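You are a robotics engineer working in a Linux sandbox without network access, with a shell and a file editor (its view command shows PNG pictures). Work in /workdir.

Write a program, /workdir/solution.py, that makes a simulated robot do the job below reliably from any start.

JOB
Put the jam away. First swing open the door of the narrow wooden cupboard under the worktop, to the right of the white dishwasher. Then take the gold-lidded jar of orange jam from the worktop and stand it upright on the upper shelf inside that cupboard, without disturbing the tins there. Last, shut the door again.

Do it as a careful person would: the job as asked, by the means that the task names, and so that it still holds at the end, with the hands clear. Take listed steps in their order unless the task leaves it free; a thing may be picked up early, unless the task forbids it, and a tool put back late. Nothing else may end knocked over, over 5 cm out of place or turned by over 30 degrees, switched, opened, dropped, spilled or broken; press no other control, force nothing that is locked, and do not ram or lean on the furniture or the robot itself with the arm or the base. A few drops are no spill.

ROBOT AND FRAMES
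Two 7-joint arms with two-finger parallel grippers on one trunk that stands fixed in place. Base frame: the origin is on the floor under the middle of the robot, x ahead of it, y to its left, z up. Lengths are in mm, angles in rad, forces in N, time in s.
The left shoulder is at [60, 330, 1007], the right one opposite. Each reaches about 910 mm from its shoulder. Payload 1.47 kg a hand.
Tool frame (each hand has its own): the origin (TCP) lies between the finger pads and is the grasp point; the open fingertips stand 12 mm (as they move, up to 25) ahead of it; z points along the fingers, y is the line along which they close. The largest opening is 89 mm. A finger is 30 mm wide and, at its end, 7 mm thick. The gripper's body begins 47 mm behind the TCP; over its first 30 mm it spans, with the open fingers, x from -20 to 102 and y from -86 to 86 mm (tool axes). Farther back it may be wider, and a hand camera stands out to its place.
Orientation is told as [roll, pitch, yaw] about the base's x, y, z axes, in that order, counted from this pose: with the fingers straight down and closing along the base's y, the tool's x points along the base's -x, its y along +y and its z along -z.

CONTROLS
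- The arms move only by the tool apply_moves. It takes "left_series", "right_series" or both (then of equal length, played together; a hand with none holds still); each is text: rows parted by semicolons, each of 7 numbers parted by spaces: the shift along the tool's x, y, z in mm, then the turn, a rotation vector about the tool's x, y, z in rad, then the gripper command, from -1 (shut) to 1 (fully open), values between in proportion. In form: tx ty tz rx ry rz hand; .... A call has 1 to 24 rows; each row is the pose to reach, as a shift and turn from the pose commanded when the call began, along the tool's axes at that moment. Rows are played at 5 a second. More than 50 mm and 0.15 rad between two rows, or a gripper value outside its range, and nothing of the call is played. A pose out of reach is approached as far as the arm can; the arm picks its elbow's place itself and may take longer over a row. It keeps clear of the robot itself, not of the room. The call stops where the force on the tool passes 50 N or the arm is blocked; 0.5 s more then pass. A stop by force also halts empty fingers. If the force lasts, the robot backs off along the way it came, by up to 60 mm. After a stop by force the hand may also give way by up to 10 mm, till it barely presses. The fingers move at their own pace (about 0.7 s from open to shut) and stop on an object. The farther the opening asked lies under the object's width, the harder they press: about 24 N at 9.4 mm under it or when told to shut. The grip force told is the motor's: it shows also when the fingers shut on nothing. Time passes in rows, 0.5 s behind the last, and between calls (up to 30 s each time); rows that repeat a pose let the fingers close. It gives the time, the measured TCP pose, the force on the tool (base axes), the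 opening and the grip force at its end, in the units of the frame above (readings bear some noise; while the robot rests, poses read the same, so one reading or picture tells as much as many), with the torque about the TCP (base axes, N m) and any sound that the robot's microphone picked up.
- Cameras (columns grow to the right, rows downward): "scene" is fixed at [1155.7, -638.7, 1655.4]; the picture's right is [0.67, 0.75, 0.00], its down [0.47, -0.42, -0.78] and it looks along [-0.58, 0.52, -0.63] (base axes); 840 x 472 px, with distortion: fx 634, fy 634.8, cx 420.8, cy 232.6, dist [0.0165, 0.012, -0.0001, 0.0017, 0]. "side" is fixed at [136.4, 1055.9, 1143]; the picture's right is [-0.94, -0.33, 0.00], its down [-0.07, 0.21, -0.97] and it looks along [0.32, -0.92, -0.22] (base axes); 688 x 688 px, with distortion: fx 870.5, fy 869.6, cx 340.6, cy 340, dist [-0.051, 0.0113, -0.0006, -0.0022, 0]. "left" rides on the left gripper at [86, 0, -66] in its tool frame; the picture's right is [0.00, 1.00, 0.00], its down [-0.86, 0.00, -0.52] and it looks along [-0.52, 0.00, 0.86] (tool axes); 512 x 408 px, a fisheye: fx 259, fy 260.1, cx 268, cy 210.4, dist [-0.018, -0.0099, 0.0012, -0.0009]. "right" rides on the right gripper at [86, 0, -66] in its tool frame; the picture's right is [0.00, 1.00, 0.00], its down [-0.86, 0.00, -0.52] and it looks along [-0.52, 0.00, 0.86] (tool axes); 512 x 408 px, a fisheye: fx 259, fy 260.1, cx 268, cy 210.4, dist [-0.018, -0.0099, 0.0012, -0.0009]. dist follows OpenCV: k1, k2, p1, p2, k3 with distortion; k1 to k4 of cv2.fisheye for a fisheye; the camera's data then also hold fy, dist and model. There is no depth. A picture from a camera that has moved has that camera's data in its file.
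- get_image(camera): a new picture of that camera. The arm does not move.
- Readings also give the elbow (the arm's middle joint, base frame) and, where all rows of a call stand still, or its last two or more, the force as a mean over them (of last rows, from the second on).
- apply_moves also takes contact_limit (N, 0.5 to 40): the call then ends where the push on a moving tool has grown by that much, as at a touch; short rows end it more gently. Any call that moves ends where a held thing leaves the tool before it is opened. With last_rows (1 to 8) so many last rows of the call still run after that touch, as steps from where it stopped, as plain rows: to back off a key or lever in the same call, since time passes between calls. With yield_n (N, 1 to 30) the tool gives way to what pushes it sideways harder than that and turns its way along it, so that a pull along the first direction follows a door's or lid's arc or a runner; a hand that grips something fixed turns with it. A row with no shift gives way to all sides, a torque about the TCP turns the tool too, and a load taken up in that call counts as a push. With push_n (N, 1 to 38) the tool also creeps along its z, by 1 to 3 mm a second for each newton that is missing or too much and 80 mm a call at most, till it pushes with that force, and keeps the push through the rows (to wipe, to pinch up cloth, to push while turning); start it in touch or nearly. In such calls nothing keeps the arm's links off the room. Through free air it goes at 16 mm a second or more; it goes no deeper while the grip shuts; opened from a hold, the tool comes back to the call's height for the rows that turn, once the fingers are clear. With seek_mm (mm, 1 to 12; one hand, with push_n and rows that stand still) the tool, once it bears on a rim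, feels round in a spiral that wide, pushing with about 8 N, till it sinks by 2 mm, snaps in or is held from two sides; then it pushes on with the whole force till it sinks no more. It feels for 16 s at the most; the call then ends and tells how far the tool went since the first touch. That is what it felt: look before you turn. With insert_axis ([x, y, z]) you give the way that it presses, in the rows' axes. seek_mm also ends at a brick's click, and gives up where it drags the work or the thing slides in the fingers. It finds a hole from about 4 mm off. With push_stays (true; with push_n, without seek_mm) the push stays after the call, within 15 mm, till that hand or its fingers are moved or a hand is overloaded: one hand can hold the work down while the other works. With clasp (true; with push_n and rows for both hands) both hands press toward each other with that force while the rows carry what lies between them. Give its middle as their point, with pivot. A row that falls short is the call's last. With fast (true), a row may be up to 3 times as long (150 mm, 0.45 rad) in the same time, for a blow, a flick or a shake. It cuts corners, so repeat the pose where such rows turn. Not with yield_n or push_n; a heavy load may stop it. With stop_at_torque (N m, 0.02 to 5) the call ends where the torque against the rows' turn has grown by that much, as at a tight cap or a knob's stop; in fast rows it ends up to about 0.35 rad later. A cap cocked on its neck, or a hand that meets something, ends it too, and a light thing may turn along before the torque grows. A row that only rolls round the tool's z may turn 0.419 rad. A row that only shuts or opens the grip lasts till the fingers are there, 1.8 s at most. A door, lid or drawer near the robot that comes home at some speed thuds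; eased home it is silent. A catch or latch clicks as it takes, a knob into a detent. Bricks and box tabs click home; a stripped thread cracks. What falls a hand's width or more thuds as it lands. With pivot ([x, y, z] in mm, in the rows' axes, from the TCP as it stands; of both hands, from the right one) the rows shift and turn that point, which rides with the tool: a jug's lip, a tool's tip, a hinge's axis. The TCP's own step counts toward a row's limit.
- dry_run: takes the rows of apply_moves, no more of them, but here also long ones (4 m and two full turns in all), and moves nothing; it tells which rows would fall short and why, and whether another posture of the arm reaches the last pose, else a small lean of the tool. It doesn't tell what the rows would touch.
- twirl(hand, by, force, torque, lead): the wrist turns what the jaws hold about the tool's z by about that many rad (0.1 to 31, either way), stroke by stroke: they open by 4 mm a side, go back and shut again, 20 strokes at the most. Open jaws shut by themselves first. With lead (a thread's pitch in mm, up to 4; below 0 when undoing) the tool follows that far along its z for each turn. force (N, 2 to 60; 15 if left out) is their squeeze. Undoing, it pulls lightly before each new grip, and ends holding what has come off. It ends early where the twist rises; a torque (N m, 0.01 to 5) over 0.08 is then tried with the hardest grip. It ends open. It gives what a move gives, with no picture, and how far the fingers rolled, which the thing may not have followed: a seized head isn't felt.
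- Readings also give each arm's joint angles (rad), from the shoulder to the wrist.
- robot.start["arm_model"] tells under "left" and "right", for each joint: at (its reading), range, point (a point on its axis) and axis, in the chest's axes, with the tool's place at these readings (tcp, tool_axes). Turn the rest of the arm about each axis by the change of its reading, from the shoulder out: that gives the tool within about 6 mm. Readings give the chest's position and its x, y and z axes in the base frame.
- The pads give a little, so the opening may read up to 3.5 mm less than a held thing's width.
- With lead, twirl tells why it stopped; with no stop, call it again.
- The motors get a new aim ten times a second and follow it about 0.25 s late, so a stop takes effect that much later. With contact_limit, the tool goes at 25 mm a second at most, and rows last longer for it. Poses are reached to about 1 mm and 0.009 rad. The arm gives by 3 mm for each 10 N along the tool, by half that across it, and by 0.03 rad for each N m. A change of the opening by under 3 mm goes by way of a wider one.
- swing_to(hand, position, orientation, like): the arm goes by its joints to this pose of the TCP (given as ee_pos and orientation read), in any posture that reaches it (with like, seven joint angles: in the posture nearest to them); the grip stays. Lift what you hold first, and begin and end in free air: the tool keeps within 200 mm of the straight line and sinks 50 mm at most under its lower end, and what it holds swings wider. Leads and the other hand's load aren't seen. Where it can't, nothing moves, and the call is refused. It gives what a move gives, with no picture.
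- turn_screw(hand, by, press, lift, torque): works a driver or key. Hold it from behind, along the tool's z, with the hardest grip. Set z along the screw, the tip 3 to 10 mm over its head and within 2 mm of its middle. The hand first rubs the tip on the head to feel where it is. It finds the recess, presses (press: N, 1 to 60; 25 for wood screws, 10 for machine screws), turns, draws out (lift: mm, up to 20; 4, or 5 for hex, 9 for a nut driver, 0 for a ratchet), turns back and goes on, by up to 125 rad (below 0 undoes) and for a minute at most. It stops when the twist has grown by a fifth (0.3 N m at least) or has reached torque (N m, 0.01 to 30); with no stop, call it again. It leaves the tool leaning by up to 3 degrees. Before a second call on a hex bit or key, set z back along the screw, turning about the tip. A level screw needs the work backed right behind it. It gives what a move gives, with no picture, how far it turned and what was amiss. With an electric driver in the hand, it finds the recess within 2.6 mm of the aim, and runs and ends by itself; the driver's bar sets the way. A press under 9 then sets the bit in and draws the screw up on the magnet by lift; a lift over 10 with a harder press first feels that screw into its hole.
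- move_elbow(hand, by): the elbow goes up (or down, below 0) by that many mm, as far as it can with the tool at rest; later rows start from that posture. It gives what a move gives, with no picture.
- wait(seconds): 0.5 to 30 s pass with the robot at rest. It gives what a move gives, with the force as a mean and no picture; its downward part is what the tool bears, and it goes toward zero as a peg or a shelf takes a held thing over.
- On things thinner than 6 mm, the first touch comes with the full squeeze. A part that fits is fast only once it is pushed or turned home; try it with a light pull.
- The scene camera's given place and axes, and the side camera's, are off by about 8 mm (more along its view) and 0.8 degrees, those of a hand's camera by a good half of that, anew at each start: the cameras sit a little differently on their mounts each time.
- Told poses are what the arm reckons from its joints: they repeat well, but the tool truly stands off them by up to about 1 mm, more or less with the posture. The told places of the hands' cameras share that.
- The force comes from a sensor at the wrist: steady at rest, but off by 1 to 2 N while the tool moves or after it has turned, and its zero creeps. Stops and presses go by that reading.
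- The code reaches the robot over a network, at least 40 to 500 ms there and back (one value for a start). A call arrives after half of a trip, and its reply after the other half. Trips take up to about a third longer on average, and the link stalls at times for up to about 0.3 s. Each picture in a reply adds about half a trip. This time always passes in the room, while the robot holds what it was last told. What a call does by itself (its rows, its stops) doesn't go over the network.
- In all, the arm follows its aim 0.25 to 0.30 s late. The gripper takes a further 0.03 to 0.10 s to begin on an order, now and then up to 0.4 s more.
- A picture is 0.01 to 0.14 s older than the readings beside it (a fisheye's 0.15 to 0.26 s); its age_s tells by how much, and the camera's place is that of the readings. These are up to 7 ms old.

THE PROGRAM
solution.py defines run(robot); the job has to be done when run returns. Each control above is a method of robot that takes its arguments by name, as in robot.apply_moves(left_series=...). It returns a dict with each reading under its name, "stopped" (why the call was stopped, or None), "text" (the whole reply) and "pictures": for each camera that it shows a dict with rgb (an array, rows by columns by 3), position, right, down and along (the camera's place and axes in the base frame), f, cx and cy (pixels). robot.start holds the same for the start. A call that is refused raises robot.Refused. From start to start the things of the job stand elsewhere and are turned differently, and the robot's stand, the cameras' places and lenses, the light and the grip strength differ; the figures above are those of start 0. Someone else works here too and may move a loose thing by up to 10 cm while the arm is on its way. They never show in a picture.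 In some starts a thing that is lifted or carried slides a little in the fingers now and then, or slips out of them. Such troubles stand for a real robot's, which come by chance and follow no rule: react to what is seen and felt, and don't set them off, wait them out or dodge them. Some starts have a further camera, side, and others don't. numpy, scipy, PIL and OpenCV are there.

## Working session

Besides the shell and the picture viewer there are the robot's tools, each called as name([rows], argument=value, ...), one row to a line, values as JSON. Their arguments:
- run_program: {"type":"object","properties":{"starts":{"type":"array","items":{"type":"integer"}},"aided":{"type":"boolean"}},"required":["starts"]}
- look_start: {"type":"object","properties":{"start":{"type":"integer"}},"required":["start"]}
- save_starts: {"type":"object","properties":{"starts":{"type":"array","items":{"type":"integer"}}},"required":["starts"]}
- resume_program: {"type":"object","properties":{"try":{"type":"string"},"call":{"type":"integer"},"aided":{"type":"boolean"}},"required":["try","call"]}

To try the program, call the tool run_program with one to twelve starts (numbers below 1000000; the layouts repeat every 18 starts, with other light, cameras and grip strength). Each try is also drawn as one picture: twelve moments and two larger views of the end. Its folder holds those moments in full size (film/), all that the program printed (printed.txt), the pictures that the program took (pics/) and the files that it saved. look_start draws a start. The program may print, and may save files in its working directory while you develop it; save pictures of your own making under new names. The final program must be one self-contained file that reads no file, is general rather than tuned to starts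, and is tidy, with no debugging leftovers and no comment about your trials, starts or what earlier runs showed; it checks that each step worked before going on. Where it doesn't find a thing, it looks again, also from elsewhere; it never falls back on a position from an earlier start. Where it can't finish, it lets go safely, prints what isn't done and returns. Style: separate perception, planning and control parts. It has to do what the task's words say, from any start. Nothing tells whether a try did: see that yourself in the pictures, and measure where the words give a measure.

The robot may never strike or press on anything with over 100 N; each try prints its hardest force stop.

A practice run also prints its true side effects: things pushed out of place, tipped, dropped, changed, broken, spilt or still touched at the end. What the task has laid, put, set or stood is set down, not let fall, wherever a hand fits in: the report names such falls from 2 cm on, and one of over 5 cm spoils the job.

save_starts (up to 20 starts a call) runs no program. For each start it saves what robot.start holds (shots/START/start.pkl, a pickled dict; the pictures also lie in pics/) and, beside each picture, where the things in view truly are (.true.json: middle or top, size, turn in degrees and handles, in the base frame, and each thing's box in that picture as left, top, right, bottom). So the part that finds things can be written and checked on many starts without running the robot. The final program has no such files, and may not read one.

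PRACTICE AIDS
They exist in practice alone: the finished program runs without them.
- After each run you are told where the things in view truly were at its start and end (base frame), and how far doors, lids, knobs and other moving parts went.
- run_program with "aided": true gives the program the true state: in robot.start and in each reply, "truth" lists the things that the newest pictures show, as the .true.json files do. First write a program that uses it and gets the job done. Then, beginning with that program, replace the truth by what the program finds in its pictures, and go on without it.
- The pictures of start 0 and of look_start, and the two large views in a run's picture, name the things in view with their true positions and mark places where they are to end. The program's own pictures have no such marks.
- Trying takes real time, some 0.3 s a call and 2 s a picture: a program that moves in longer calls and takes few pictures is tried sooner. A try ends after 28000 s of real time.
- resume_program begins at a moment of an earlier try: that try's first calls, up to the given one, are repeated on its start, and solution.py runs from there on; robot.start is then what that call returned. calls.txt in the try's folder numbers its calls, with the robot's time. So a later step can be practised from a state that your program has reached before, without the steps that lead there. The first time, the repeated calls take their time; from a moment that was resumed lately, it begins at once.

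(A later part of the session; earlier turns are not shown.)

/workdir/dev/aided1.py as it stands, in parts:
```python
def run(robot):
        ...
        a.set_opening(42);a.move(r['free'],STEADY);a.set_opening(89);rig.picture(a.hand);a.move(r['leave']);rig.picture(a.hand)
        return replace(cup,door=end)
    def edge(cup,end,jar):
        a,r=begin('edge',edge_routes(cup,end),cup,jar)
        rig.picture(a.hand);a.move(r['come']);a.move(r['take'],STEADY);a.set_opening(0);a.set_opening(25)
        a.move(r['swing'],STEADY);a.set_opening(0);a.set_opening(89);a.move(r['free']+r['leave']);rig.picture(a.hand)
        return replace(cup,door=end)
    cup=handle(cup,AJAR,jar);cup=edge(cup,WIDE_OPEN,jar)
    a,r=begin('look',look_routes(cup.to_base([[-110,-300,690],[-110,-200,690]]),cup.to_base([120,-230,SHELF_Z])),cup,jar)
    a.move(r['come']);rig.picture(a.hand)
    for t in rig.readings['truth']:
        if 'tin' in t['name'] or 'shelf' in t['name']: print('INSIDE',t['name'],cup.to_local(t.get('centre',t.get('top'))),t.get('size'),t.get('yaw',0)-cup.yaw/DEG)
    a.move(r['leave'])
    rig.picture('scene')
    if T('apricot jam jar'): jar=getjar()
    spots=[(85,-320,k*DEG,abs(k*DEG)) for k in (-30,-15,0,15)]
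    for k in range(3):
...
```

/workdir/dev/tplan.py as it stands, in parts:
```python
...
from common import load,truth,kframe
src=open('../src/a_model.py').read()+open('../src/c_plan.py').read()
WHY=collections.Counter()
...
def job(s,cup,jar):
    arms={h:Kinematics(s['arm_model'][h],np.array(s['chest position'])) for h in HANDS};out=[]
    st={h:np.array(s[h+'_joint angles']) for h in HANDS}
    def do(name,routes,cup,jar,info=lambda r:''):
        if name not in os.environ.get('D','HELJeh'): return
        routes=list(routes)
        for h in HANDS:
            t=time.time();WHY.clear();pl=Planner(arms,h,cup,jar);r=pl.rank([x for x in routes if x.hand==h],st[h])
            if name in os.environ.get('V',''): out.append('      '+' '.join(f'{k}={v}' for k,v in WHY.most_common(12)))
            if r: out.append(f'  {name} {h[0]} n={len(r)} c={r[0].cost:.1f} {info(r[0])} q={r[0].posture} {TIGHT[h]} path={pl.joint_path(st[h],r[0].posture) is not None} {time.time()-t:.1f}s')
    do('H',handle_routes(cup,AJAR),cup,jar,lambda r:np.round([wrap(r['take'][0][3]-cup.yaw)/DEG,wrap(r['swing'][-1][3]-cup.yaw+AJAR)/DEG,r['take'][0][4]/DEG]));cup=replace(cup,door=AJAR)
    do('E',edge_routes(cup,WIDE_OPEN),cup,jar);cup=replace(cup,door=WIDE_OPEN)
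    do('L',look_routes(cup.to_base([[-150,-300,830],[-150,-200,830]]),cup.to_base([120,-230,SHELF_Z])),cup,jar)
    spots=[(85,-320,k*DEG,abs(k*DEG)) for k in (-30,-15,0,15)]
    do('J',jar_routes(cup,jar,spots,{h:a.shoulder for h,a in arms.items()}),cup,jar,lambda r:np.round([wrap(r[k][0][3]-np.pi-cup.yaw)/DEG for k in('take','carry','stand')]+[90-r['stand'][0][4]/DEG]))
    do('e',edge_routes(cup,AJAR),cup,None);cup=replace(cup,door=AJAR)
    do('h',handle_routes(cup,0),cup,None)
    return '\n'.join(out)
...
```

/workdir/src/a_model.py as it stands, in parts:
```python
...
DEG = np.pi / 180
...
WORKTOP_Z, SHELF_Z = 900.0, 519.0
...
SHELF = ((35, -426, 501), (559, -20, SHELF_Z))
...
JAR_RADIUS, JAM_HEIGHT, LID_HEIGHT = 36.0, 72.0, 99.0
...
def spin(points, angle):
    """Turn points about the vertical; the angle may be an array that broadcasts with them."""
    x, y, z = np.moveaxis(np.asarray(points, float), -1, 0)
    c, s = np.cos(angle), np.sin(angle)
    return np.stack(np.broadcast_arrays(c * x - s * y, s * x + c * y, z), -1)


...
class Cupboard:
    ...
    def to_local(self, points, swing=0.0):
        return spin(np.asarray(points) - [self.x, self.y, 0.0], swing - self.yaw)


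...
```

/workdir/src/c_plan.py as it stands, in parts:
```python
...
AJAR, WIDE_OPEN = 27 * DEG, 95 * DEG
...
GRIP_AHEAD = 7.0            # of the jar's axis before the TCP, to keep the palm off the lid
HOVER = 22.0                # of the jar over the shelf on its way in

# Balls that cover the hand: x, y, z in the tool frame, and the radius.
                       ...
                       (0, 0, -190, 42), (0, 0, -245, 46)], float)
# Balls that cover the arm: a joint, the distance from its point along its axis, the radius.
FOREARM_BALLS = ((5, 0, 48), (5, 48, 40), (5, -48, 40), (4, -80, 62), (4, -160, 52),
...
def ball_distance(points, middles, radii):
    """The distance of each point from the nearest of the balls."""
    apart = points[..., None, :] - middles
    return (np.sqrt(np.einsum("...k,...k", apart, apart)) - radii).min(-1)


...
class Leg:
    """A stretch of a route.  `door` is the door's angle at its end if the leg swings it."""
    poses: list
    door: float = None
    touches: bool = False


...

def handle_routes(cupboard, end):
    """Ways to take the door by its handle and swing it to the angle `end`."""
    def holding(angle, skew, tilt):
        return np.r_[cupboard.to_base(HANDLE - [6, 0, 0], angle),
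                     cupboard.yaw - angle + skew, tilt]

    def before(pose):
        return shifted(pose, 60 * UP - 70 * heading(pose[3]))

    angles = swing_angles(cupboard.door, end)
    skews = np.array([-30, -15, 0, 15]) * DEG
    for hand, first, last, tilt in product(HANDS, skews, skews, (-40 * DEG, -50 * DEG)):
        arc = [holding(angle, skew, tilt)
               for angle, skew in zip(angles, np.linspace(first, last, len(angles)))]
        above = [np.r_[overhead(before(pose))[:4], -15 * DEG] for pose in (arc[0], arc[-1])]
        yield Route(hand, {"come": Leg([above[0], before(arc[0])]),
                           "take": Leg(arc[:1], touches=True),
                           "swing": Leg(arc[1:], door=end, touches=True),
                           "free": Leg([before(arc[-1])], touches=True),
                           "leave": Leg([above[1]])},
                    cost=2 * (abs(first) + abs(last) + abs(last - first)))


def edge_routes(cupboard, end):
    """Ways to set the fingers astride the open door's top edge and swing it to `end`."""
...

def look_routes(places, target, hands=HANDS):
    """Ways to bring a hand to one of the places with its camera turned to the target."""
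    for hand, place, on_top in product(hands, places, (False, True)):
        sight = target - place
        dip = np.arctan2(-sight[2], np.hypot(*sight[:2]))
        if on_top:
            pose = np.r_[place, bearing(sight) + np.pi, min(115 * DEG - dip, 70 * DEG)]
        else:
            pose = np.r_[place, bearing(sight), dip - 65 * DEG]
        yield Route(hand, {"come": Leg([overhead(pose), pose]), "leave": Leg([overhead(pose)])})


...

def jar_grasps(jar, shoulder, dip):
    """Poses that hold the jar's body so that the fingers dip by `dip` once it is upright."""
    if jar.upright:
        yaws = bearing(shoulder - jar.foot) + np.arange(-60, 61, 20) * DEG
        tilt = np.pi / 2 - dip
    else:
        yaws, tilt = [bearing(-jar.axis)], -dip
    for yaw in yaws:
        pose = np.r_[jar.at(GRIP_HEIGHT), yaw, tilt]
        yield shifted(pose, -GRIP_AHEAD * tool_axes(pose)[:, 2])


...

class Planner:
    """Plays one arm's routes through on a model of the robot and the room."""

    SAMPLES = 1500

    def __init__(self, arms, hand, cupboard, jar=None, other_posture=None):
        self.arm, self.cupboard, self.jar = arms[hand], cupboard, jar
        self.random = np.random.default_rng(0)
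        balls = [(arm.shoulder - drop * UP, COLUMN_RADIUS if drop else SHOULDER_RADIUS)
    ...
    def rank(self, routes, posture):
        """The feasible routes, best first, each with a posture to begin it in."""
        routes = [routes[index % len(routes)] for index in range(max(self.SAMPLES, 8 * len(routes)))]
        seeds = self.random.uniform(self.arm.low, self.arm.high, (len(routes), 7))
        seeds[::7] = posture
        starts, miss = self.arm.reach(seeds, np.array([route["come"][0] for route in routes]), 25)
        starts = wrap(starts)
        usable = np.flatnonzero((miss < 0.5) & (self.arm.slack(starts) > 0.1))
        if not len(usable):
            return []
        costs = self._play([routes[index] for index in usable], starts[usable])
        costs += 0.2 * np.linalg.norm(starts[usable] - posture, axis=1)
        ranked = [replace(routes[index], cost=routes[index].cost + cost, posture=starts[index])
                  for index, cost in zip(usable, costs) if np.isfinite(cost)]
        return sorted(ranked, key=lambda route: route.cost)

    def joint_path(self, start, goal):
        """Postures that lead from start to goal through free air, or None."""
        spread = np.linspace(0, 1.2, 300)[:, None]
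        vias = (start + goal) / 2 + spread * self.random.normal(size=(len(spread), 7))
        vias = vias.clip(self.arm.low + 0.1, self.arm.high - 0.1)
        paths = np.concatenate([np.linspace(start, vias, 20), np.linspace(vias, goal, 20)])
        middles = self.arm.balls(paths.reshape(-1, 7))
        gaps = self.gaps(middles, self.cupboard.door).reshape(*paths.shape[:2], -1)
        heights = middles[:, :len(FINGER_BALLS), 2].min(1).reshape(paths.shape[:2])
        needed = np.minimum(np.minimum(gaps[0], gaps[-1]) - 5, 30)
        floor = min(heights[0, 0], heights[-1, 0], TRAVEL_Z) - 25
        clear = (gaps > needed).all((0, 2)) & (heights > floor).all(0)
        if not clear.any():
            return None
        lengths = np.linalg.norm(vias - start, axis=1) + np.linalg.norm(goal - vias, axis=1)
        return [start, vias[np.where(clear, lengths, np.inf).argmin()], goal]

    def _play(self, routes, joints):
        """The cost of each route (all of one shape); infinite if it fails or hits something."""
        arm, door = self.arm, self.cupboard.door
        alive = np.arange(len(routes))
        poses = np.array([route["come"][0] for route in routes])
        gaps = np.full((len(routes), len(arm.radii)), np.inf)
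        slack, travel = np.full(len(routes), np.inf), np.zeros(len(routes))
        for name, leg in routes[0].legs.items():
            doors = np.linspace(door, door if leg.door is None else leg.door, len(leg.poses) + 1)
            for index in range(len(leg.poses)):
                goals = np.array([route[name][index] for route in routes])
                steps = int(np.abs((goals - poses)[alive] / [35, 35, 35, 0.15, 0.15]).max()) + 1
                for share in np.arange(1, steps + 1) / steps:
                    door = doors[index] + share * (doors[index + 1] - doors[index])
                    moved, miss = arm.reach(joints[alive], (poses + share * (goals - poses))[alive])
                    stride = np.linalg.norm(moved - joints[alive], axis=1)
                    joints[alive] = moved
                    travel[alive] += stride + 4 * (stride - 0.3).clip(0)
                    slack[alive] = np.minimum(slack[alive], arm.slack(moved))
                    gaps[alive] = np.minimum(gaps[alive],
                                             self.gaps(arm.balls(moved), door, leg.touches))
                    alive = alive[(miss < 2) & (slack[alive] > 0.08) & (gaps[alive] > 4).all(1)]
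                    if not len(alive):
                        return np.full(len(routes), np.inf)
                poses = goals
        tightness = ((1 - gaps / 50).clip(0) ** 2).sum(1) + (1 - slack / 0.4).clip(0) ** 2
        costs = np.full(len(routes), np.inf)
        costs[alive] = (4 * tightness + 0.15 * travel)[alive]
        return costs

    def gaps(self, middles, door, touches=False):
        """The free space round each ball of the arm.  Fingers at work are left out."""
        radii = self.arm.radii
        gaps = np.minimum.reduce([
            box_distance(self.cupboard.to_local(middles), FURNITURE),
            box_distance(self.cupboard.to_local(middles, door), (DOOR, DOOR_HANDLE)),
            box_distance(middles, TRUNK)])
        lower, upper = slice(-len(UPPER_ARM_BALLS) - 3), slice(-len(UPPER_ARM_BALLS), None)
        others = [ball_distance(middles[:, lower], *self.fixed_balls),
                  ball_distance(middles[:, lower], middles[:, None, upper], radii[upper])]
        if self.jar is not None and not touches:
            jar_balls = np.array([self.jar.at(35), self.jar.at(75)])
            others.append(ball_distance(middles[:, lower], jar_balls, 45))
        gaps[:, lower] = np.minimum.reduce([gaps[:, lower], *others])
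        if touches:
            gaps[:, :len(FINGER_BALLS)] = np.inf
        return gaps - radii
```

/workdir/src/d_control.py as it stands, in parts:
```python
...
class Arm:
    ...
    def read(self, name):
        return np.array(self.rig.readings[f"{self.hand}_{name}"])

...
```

```bash
cd /workdir/dev && python3 - <<'E'
c=open('../src/c_plan.py').read()
c=c.replace('''    """A stretch of a route.  `door` is the door's angle at its end if the leg swings it."""
    poses: list
    door: float = None
    touches: bool = False
''','''    """A stretch of a route."""
    poses: list
    handles: str = None             # what the fingers work on: "door" or "jar"
    door: float = None              # the door's angle at the end, if this leg swings it
''')
i=c.index('def handle_routes');j=c.index('def look_routes');k=c.index('class Planner')
c=c[:i]+c[i:j].replace('door=end, touches=True','"door", end').replace('touches=True','"door"')+c[j:k].replace('touches=True','"jar"')+c[k:]
c=c.replace("leg.touches","leg.handles").replace("door, touches=False)","door, handles=None)").replace("is not None and not touches","is not None and handles != \"jar\"").replace("        if touches:","        if handles:")
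c=c.replace('''        costs += 0.2 * np.linalg.norm(starts[usable] - posture, axis=1)
''','''        costs += 0.2 * np.linalg.norm(starts[usable] - posture, axis=1)
        costs += 0.25 * np.linalg.norm((starts[usable] - self.arm.at)[:, :3], axis=1)
''')
c=c.replace('''    def joint_path(self''','''    def allows(self, route, posture):
        return np.isfinite(self._play([route], np.array([posture]))[0])

    def joint_path(self''')
c=c.replace('''def jar_grasps(''','''def shelf_spots(tins):
    """Places where jar and hand keep clear of the tins: (x, y, skew of the hand, cost)."""
    footprint = np.array([(0, 0, 0), (0, 50, 0), (0, -50, 0), (-55, 64, 0), (-55, -64, 0),
                          (-70, 0, 0)], float)
    radii = np.array([JAR_RADIUS, 15, 15, 22, 22, JAR_RADIUS])
    spots = []
    for y, skew in product((-330, -305, -260, -200, -140, -110), np.array([-30, -15, 0, 15]) * DEG):
        middles = spin(footprint, skew) + [SPOT_DEPTH, y, SHELF_Z]
        gap = ball_distance(tins, middles, radii).min(initial=60)
        if gap > 10:
            spots.append((SPOT_DEPTH, y, skew, abs(skew) + 8 * (1 - gap / 60) ** 2))
    return spots


def jar_grasps(''')
c=c.replace('''HOVER = 22.0                # of the jar over the shelf on its way in
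''','''HOVER = 18.0                # of the jar over the shelf on its way in
SPOT_DEPTH = 95.0           # of the jar's axis behind the door's face, once it stands there
''')
open('../src/c_plan.py','w').write(c)
t=open('tplan.py').read()
t=t.replace("    do('E',edge_routes(cup,WIDE_OPEN),cup,jar);","    do('A',edge_routes(cup,61*DEG),cup,jar);c2=replace(cup,door=61*DEG);do('B',edge_routes(c2,WIDE_OPEN),c2,jar)\n    do('E',edge_routes(cup,WIDE_OPEN),cup,jar);")
t=t.replace("[[-150,-300,830],[-150,-200,830]]","[[-110,-300,690],[-110,-200,690]]")
t=t.replace("spots=[(85,-320,k*DEG,abs(k*DEG)) for k in (-30,-15,0,15)]","tin=np.array(list(product(range(-42,43,6),range(-42,43,6),[0])));spots=shelf_spots(spin(tin,13*DEG)+[*eval(os.environ.get('T','94,-202')),SHELF_Z])")
t=t.replace("+[90-r['stand'][0][4]/DEG]","+[90-r['stand'][0][4]/DEG,cup.to_local(r['stand'][0][:3])[1],len(spots)]")
open('tplan.py','w').write(t)
E
export OMP_NUM_THREADS=1; (D=ABE V=BE python3 tplan.py 7 12 > a.txt & D=J python3 tplan.py 7 9 0 8 > b.txt; wait); cat a.txt b.txt
```

```text
7   A r n=215 c=1.5  q=[-0.5 -0.2  0.6  1.9  0.1  1.4 -0.2]  sl=0.59 tr=3 path=True 1.2s
      l:swing:q7=148 l:take0:q2=44 l:come1:q2=37 l:swing:q1=11 l:come1:el=7 l:come1:q1=5 l:take0:q7=5 l:leave0:q7=5 l:come1:q7=4 l:take0:q1=4 l:swing:q3=4 l:come0:fa4=2
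  B l n=214 c=1.3  q=[ 0.6  0.3  0.2  1.4 -0.1  1.5  0.5]  sl=0.74 tr=3 path=True 1.1s
      r:leave0:miss=278 r:free0:miss=91 r:swing:q1=65 r:come1:q2=52 r:take0:q7=52 r:take0:q2=31 r:swing:miss=24 r:come0:fa4=18 r:come1:el=18 r:come1:q7=7 r:take0:el=4 r:take0:q1=4
      
      r:come1:q2=119 r:swing:q7=117 r:leave0:miss=115 r:take0:q2=70 r:swing:q1=60 r:free0:miss=46 r:swing:miss=27 r:swing:el=22 r:come1:q7=13 r:take0:q7=6 r:take0:miss=5 r:take0:fa4=4
12   A r n=349 c=1.2  q=[ 2.  -1.1 -1.   1.8 -0.9  1.9 -2.5]  sl=0.59 tr=3 path=True 0.9s
      l:swing:q7=149 l:take0:q2=42 l:come1:q2=35 l:swing:q1=11 l:come1:q1=7 l:come1:el=7 l:take0:q7=5 l:swing:q2=5 l:leave0:q7=5 l:swing:q3=4 l:come1:q7=3 l:take0:q1=3
  B l n=202 c=1.3  q=[ 0.6  0.3  0.2  1.4 -0.1  1.5  0.5]  sl=0.74 tr=3 path=True 0.7s
      r:leave0:miss=261 r:swing:q1=160 r:free0:miss=80 r:come1:q2=49 r:take0:q2=31 r:swing:miss=26 r:come1:q7=7 r:come0:fa4=6 r:come1:el=5 r:take0:q7=5 r:take0:q1=4 r:take0:el=3
      
      r:leave0:miss=190 r:swing:q1=118 r:swing:q7=80 r:free0:miss=58 r:come1:q2=56 r:swing:miss=41 r:take0:q2=34 r:swing:el=22 r:take0:q7=6 r:take0:miss=5 r:take0:fa4=5 r:swing:fa4=4
7 
9 
0 
8 
```

```bash
cd /workdir/dev && export OMP_NUM_THREADS=1; D=J V=J python3 tplan.py 9; grep -n 'handles\|touches' ../src/c_plan.py; sed -n '/def jar_routes/,/^class/p' ../src/c_plan.py | tail -16
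```

```text
9       l:carry0:miss=156 l:carry0:q5=129 l:enter0:link=72 l:carry0:el=70 l:carry2:q2=38 l:carry0:q1=33 l:take0:miss=27 l:near0:q2=23 l:carry1:el=23 l:come0:el=20 l:take0:q1=20 l:near0:q4=19
      r:carry1:q5=133 r:carry1:q7=104 r:carry2:q5=96 r:enter0:link=67 r:carry0:el=43 r:carry0:q7=39 r:carry0:miss=34 r:come0:el=33 r:carry0:q5=32 r:carry1:el=25 r:take0:miss=17 r:carry0:q6=16
97:    handles: str = None             # what the fingers work on: "door" or "jar"
310:                                             self.gaps(arm.balls(moved), door, leg.handles))
320:    def gaps(self, middles, door, handles=None):
330:        if self.jar is not None and handles != "jar":
334:        if handles:
            else:
                near = shifted(grasp, 110 * UP)
                lift = [shifted(grasp, 70 * UP), np.r_[grasp[:3] + 70 * UP, grasp[3], tilt]]
            yield Route(hand, {"come": Leg([overhead(near)]),
                               "near": Leg([near], "jar"),
                               "take": Leg([grasp], "jar"),
                               "lift": Leg(lift, "jar"),
                               "carry": Leg([high, low, mouth], "jar"),
                               "enter": Leg([hover], "jar"),
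                               "stand": Leg([stand], "jar"),
                               "free": Leg([mouth], "jar"),
                               "leave": Leg([low, overhead(high)], "jar")},
                        cost=cost + 3 * dip + abs(extra))


class Planner:
```

```bash
cd /workdir/dev && python3 - <<'E'
c=open('../src/c_plan.py').read()
i=c.index('def shelf_spots');j=c.index('def jar_grasps')
c=c[:i]+'''def shelf_spots(tins):
    """Places where jar and hand keep clear of tins and sides: (x, y, skew of the hand, cost)."""
    def rated(x, y, skew):
        middles = spin(FOOTPRINT * [1, 1, 0], skew) + [x, y, SHELF_Z]
        to_sides = np.minimum(middles[:, 1] - SHELF[0][1], SHELF[1][1] - middles[:, 1])
        gap = min(ball_distance(tins, middles, FOOTPRINT[:, 2]).min(initial=50),
                  (to_sides - FOOTPRINT[:, 2]).min() + 5)
        cost = abs(skew) + 8 * (1 - gap / 50) ** 2 + (max(SPOT_DEPTHS) - x) / 15
        return x, y, skew, cost if gap > 6 else np.inf

    spots = [min((rated(x, y, skew) for x, y in product(SPOT_DEPTHS, lanes)), key=lambda s: s[3])
             for lanes in (range(-280, -350, -5), range(-220, -90, 10))
             for skew in np.array([-30, -15, 0, 15]) * DEG]
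    return [spot for spot in spots if np.isfinite(spot[3])]


'''+c[j:]
c=c.replace('''SPOT_DEPTH = 95.0           # of the jar's axis behind the door's face, once it stands there
''','''SPOT_DEPTHS = (96, 88, 80)  # of the jar's axis behind the door's face, once it stands there
''')
c=c.replace('''# Balls that cover the arm:''','''# Circles that cover the held jar and the hand, seen from above: ahead, aside and the radius.
FOOTPRINT = np.array([(0, 0, JAR_RADIUS), (-70, 0, JAR_RADIUS), (-5, 48, 12), (-5, -48, 12),
                      (-58, 64, 22), (-58, -64, 22)])
# Balls that cover the arm:''')
open('../src/c_plan.py','w').write(c)
t=open('tplan.py').read()
t=t.replace("cup.to_local(r['stand'][0][:3])[1]","*cup.to_local(r['stand'][0][:3])[:2]").replace("range(-42,43,6)","range(-40,41,5)")
open('tplan.py','w').write(t)
E
export OMP_NUM_THREADS=1; (D=J python3 tplan.py 0 1 2 3 4 5 6 7 8 > a.txt & D=J python3 tplan.py 9 10 11 12 13 14 15 16 17 > b.txt; wait); cat a.txt b.txt
```

```text
0   J r n=39 c=12.4 [ -46.    0.    0.   20.   81. -330.    3.] q=[ 0.3  1.   0.7  0.9 -1.8  1.6  1.7] link=14 box=20 sl=0.28 tr=9 path=True 1.9s
1   J l n=29 c=11.2 [   9.    0.    0.   30.   82. -330.    3.] q=[ 1.1  0.3 -0.3  1.7 -1.2  0.8  1.7] link=14 sl=0.32 tr=9 path=True 1.7s
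  J r n=49 c=11.3 [ -16.  -25.    0.   30.   82. -330.    3.] q=[ 0.5  0.7  0.6  1.3  1.6 -1.3 -1.4] link=14 sl=0.31 tr=8 path=True 1.7s
2   J l n=28 c=12.4 [  17.   25.    0.   30.   82. -330.    3.] q=[-2.  -0.5  2.5  1.6 -0.9  0.7  1.5] link=14 sl=0.30 tr=9 path=True 1.3s
  J r n=39 c=11.9 [  47.    0.    0.   30.   82. -330.    3.] q=[-0.6  0.7  1.2  1.8 -0.6  0.1 -0.2] link=14 sl=0.37 tr=14 path=True 1.4s
3   J l n=32 c=12.2 [  -1.   25.    0.   30.   82. -330.    3.] q=[-1.8 -0.5  2.6  1.5 -0.9  0.7  1.5] link=14 sl=0.30 tr=9 path=True 1.7s
  J r n=45 c=10.5 [  -7.    0.    0.   30.   82. -330.    3.] q=[ 0.7  0.   0.   2.2  1.7 -0.7 -1.3] link=14 sl=0.45 tr=8 path=True 1.6s
4   J l n=5 c=13.7 [  22.    0.    0.   30.   82. -330.    3.] q=[ 0.6  0.3  0.3  1.8 -1.4  0.4  1.5] link=14 sl=0.08 tr=11 path=True 1.5s
  J r n=47 c=13.0 [  18.  -25.    0.   30.   82. -330.    3.] q=[ 1.3 -0.2 -0.6  2.2 -1.3  1.1  1.9] link=14 sl=0.11 tr=7 path=True 1.5s
5   J l n=13 c=13.7 [  23.    0.    0.   30.   82. -330.    3.] q=[ 0.6  0.2  0.3  1.8 -1.4  0.4  1.6] link=14 sl=0.09 tr=11 path=True 1.2s
  J r n=35 c=13.1 [  19.  -25.   -0.   30.   82. -330.    3.] q=[ 1.3 -0.2 -0.6  2.2 -1.3  1.1  1.9] link=16 sl=0.55 tr=6 path=True 1.0s
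6   J l n=44 c=11.7 [   7.    0.    0.   30.   82. -330.    3.] q=[ 0.9  0.5 -0.1  1.5 -1.1  0.8  1.6] link=14 sl=0.30 tr=9 path=True 1.0s
  J r n=31 c=11.4 [ -21.  -25.    0.   30.   82. -330.    3.] q=[ 0.4  0.7  0.6  1.2  1.7 -1.3 -1.4] link=14 sl=0.32 tr=8 path=True 1.1s
7   J r n=78 c=12.3 [ -32.  -25.    0.   30.   82. -330.    3.] q=[-1.3 -0.7  1.3  2.2 -0.4  1.   1.6] link=14 sl=0.15 tr=7 path=True 1.6s
8   J l n=7 c=14.9 [ -27.  -40.  -15.   30.   74. -343.    3.] q=[ 0.2  0.4  0.5  1.6 -2.2 -0.5  1.7] link=16 sl=0.43 tr=12 path=True 1.3s
  J r n=47 c=11.6 [  16.  -25.    0.   30.   82. -330.    3.] q=[ 1.4 -0.6 -0.4  2.5 -1.3  1.4  1.9] link=14 sl=0.30 tr=7 path=True 1.3s
9   J l n=33 c=11.5 [   1.   25.    0.   20.   81. -330.    3.] q=[ 1.6  0.4 -0.7  1.8 -1.3  0.7  1.9] link=14 sl=0.32 tr=8 path=True 1.7s
  J r n=41 c=10.9 [ -21.  -25.    0.   30.   82. -330.    3.] q=[ 0.5  0.4  0.5  1.8  1.8 -1.2 -1.2] link=14 sl=0.39 tr=7 path=True 1.6s
10   J r n=62 c=12.1 [ -40.   -0.   -0.   20.   81. -330.    3.] q=[ 0.4  0.8  0.7  1.1 -1.7  1.6  1.8] link=14 box=20 sl=0.31 tr=8 path=True 1.8s
11   J l n=30 c=10.5 [  11.    0.    0.   30.   82. -330.    3.] q=[ 1.5  0.1 -0.7  2.  -1.2  0.9  1.8] link=14 sl=0.35 tr=8 path=True 1.7s
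  J r n=58 c=10.7 [  10.  -25.    0.   20.   81. -330.    3.] q=[ 0.6  0.2  0.4  2.2  1.2 -0.8 -0.9] link=14 sl=0.27 tr=8 path=True 1.6s
12   J r n=118 c=10.7 [  75.    0.    0.   30.   82. -330.    3.] q=[ 0.5 -0.9 -0.9  2.6  0.3  0.5 -1.3] link=14 sl=0.29 tr=10 path=True 1.6s
13   J r n=51 c=12.3 [ -43.   -0.   -0.   30.   82. -330.    3.] q=[ 0.2  1.   1.2  1.  -1.9  1.8  1.7] link=14 sl=0.20 tr=9 path=True 2.0s
14   J l n=1 c=21.0 [  26.  -40.  -15.   30.   74. -343.    3.] q=[ 2.1  0.6 -1.1  1.7 -0.6  0.6  1.4] link=16 fa4=10 el=9 sl=0.15 tr=10 path=True 1.3s
  J r n=5 c=15.1 [ -14.  -15.  -15.   30.   74. -343.    3.] q=[ 1.3 -0.4 -0.4  2.3 -1.   1.7  2.2] link=16 sl=0.13 tr=7 path=True 1.1s
15   J l n=10 c=12.5 [   4.    0.    0.   30.   82. -330.    3.] q=[ 0.9  0.4  0.2  1.6 -1.4  0.4  1.5] link=14 sl=0.16 tr=11 path=True 1.1s
  J r n=17 c=14.8 [  -2.  -15.  -15.   20.   74. -343.    3.] q=[-1.6  0.9  2.6  2.7 -1.4  1.9  2.1] link=18 box=20 sl=0.24 tr=7 path=True 1.1s
16   J r n=46 c=12.7 [ -45.    0.    0.   20.   81. -330.    3.] q=[ 0.3  0.8  0.7  1.2 -1.7  1.6  1.8] link=14 box=20 sl=0.22 tr=9 path=True 1.7s
17   J l n=5 c=15.3 [  20.  -15.  -15.   30.   74. -343.    3.] q=[-1.6 -0.4  2.3  1.8 -0.8  0.2  1.2] link=16 sl=0.23 tr=14 path=True 1.3s
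  J r n=36 c=13.0 [  15.  -25.   -0.   30.   82. -330.    3.] q=[ 1.3 -0.3 -0.6  2.3 -1.4  1.1  1.9] link=14 sl=0.16 tr=10 path=True 1.2s
```

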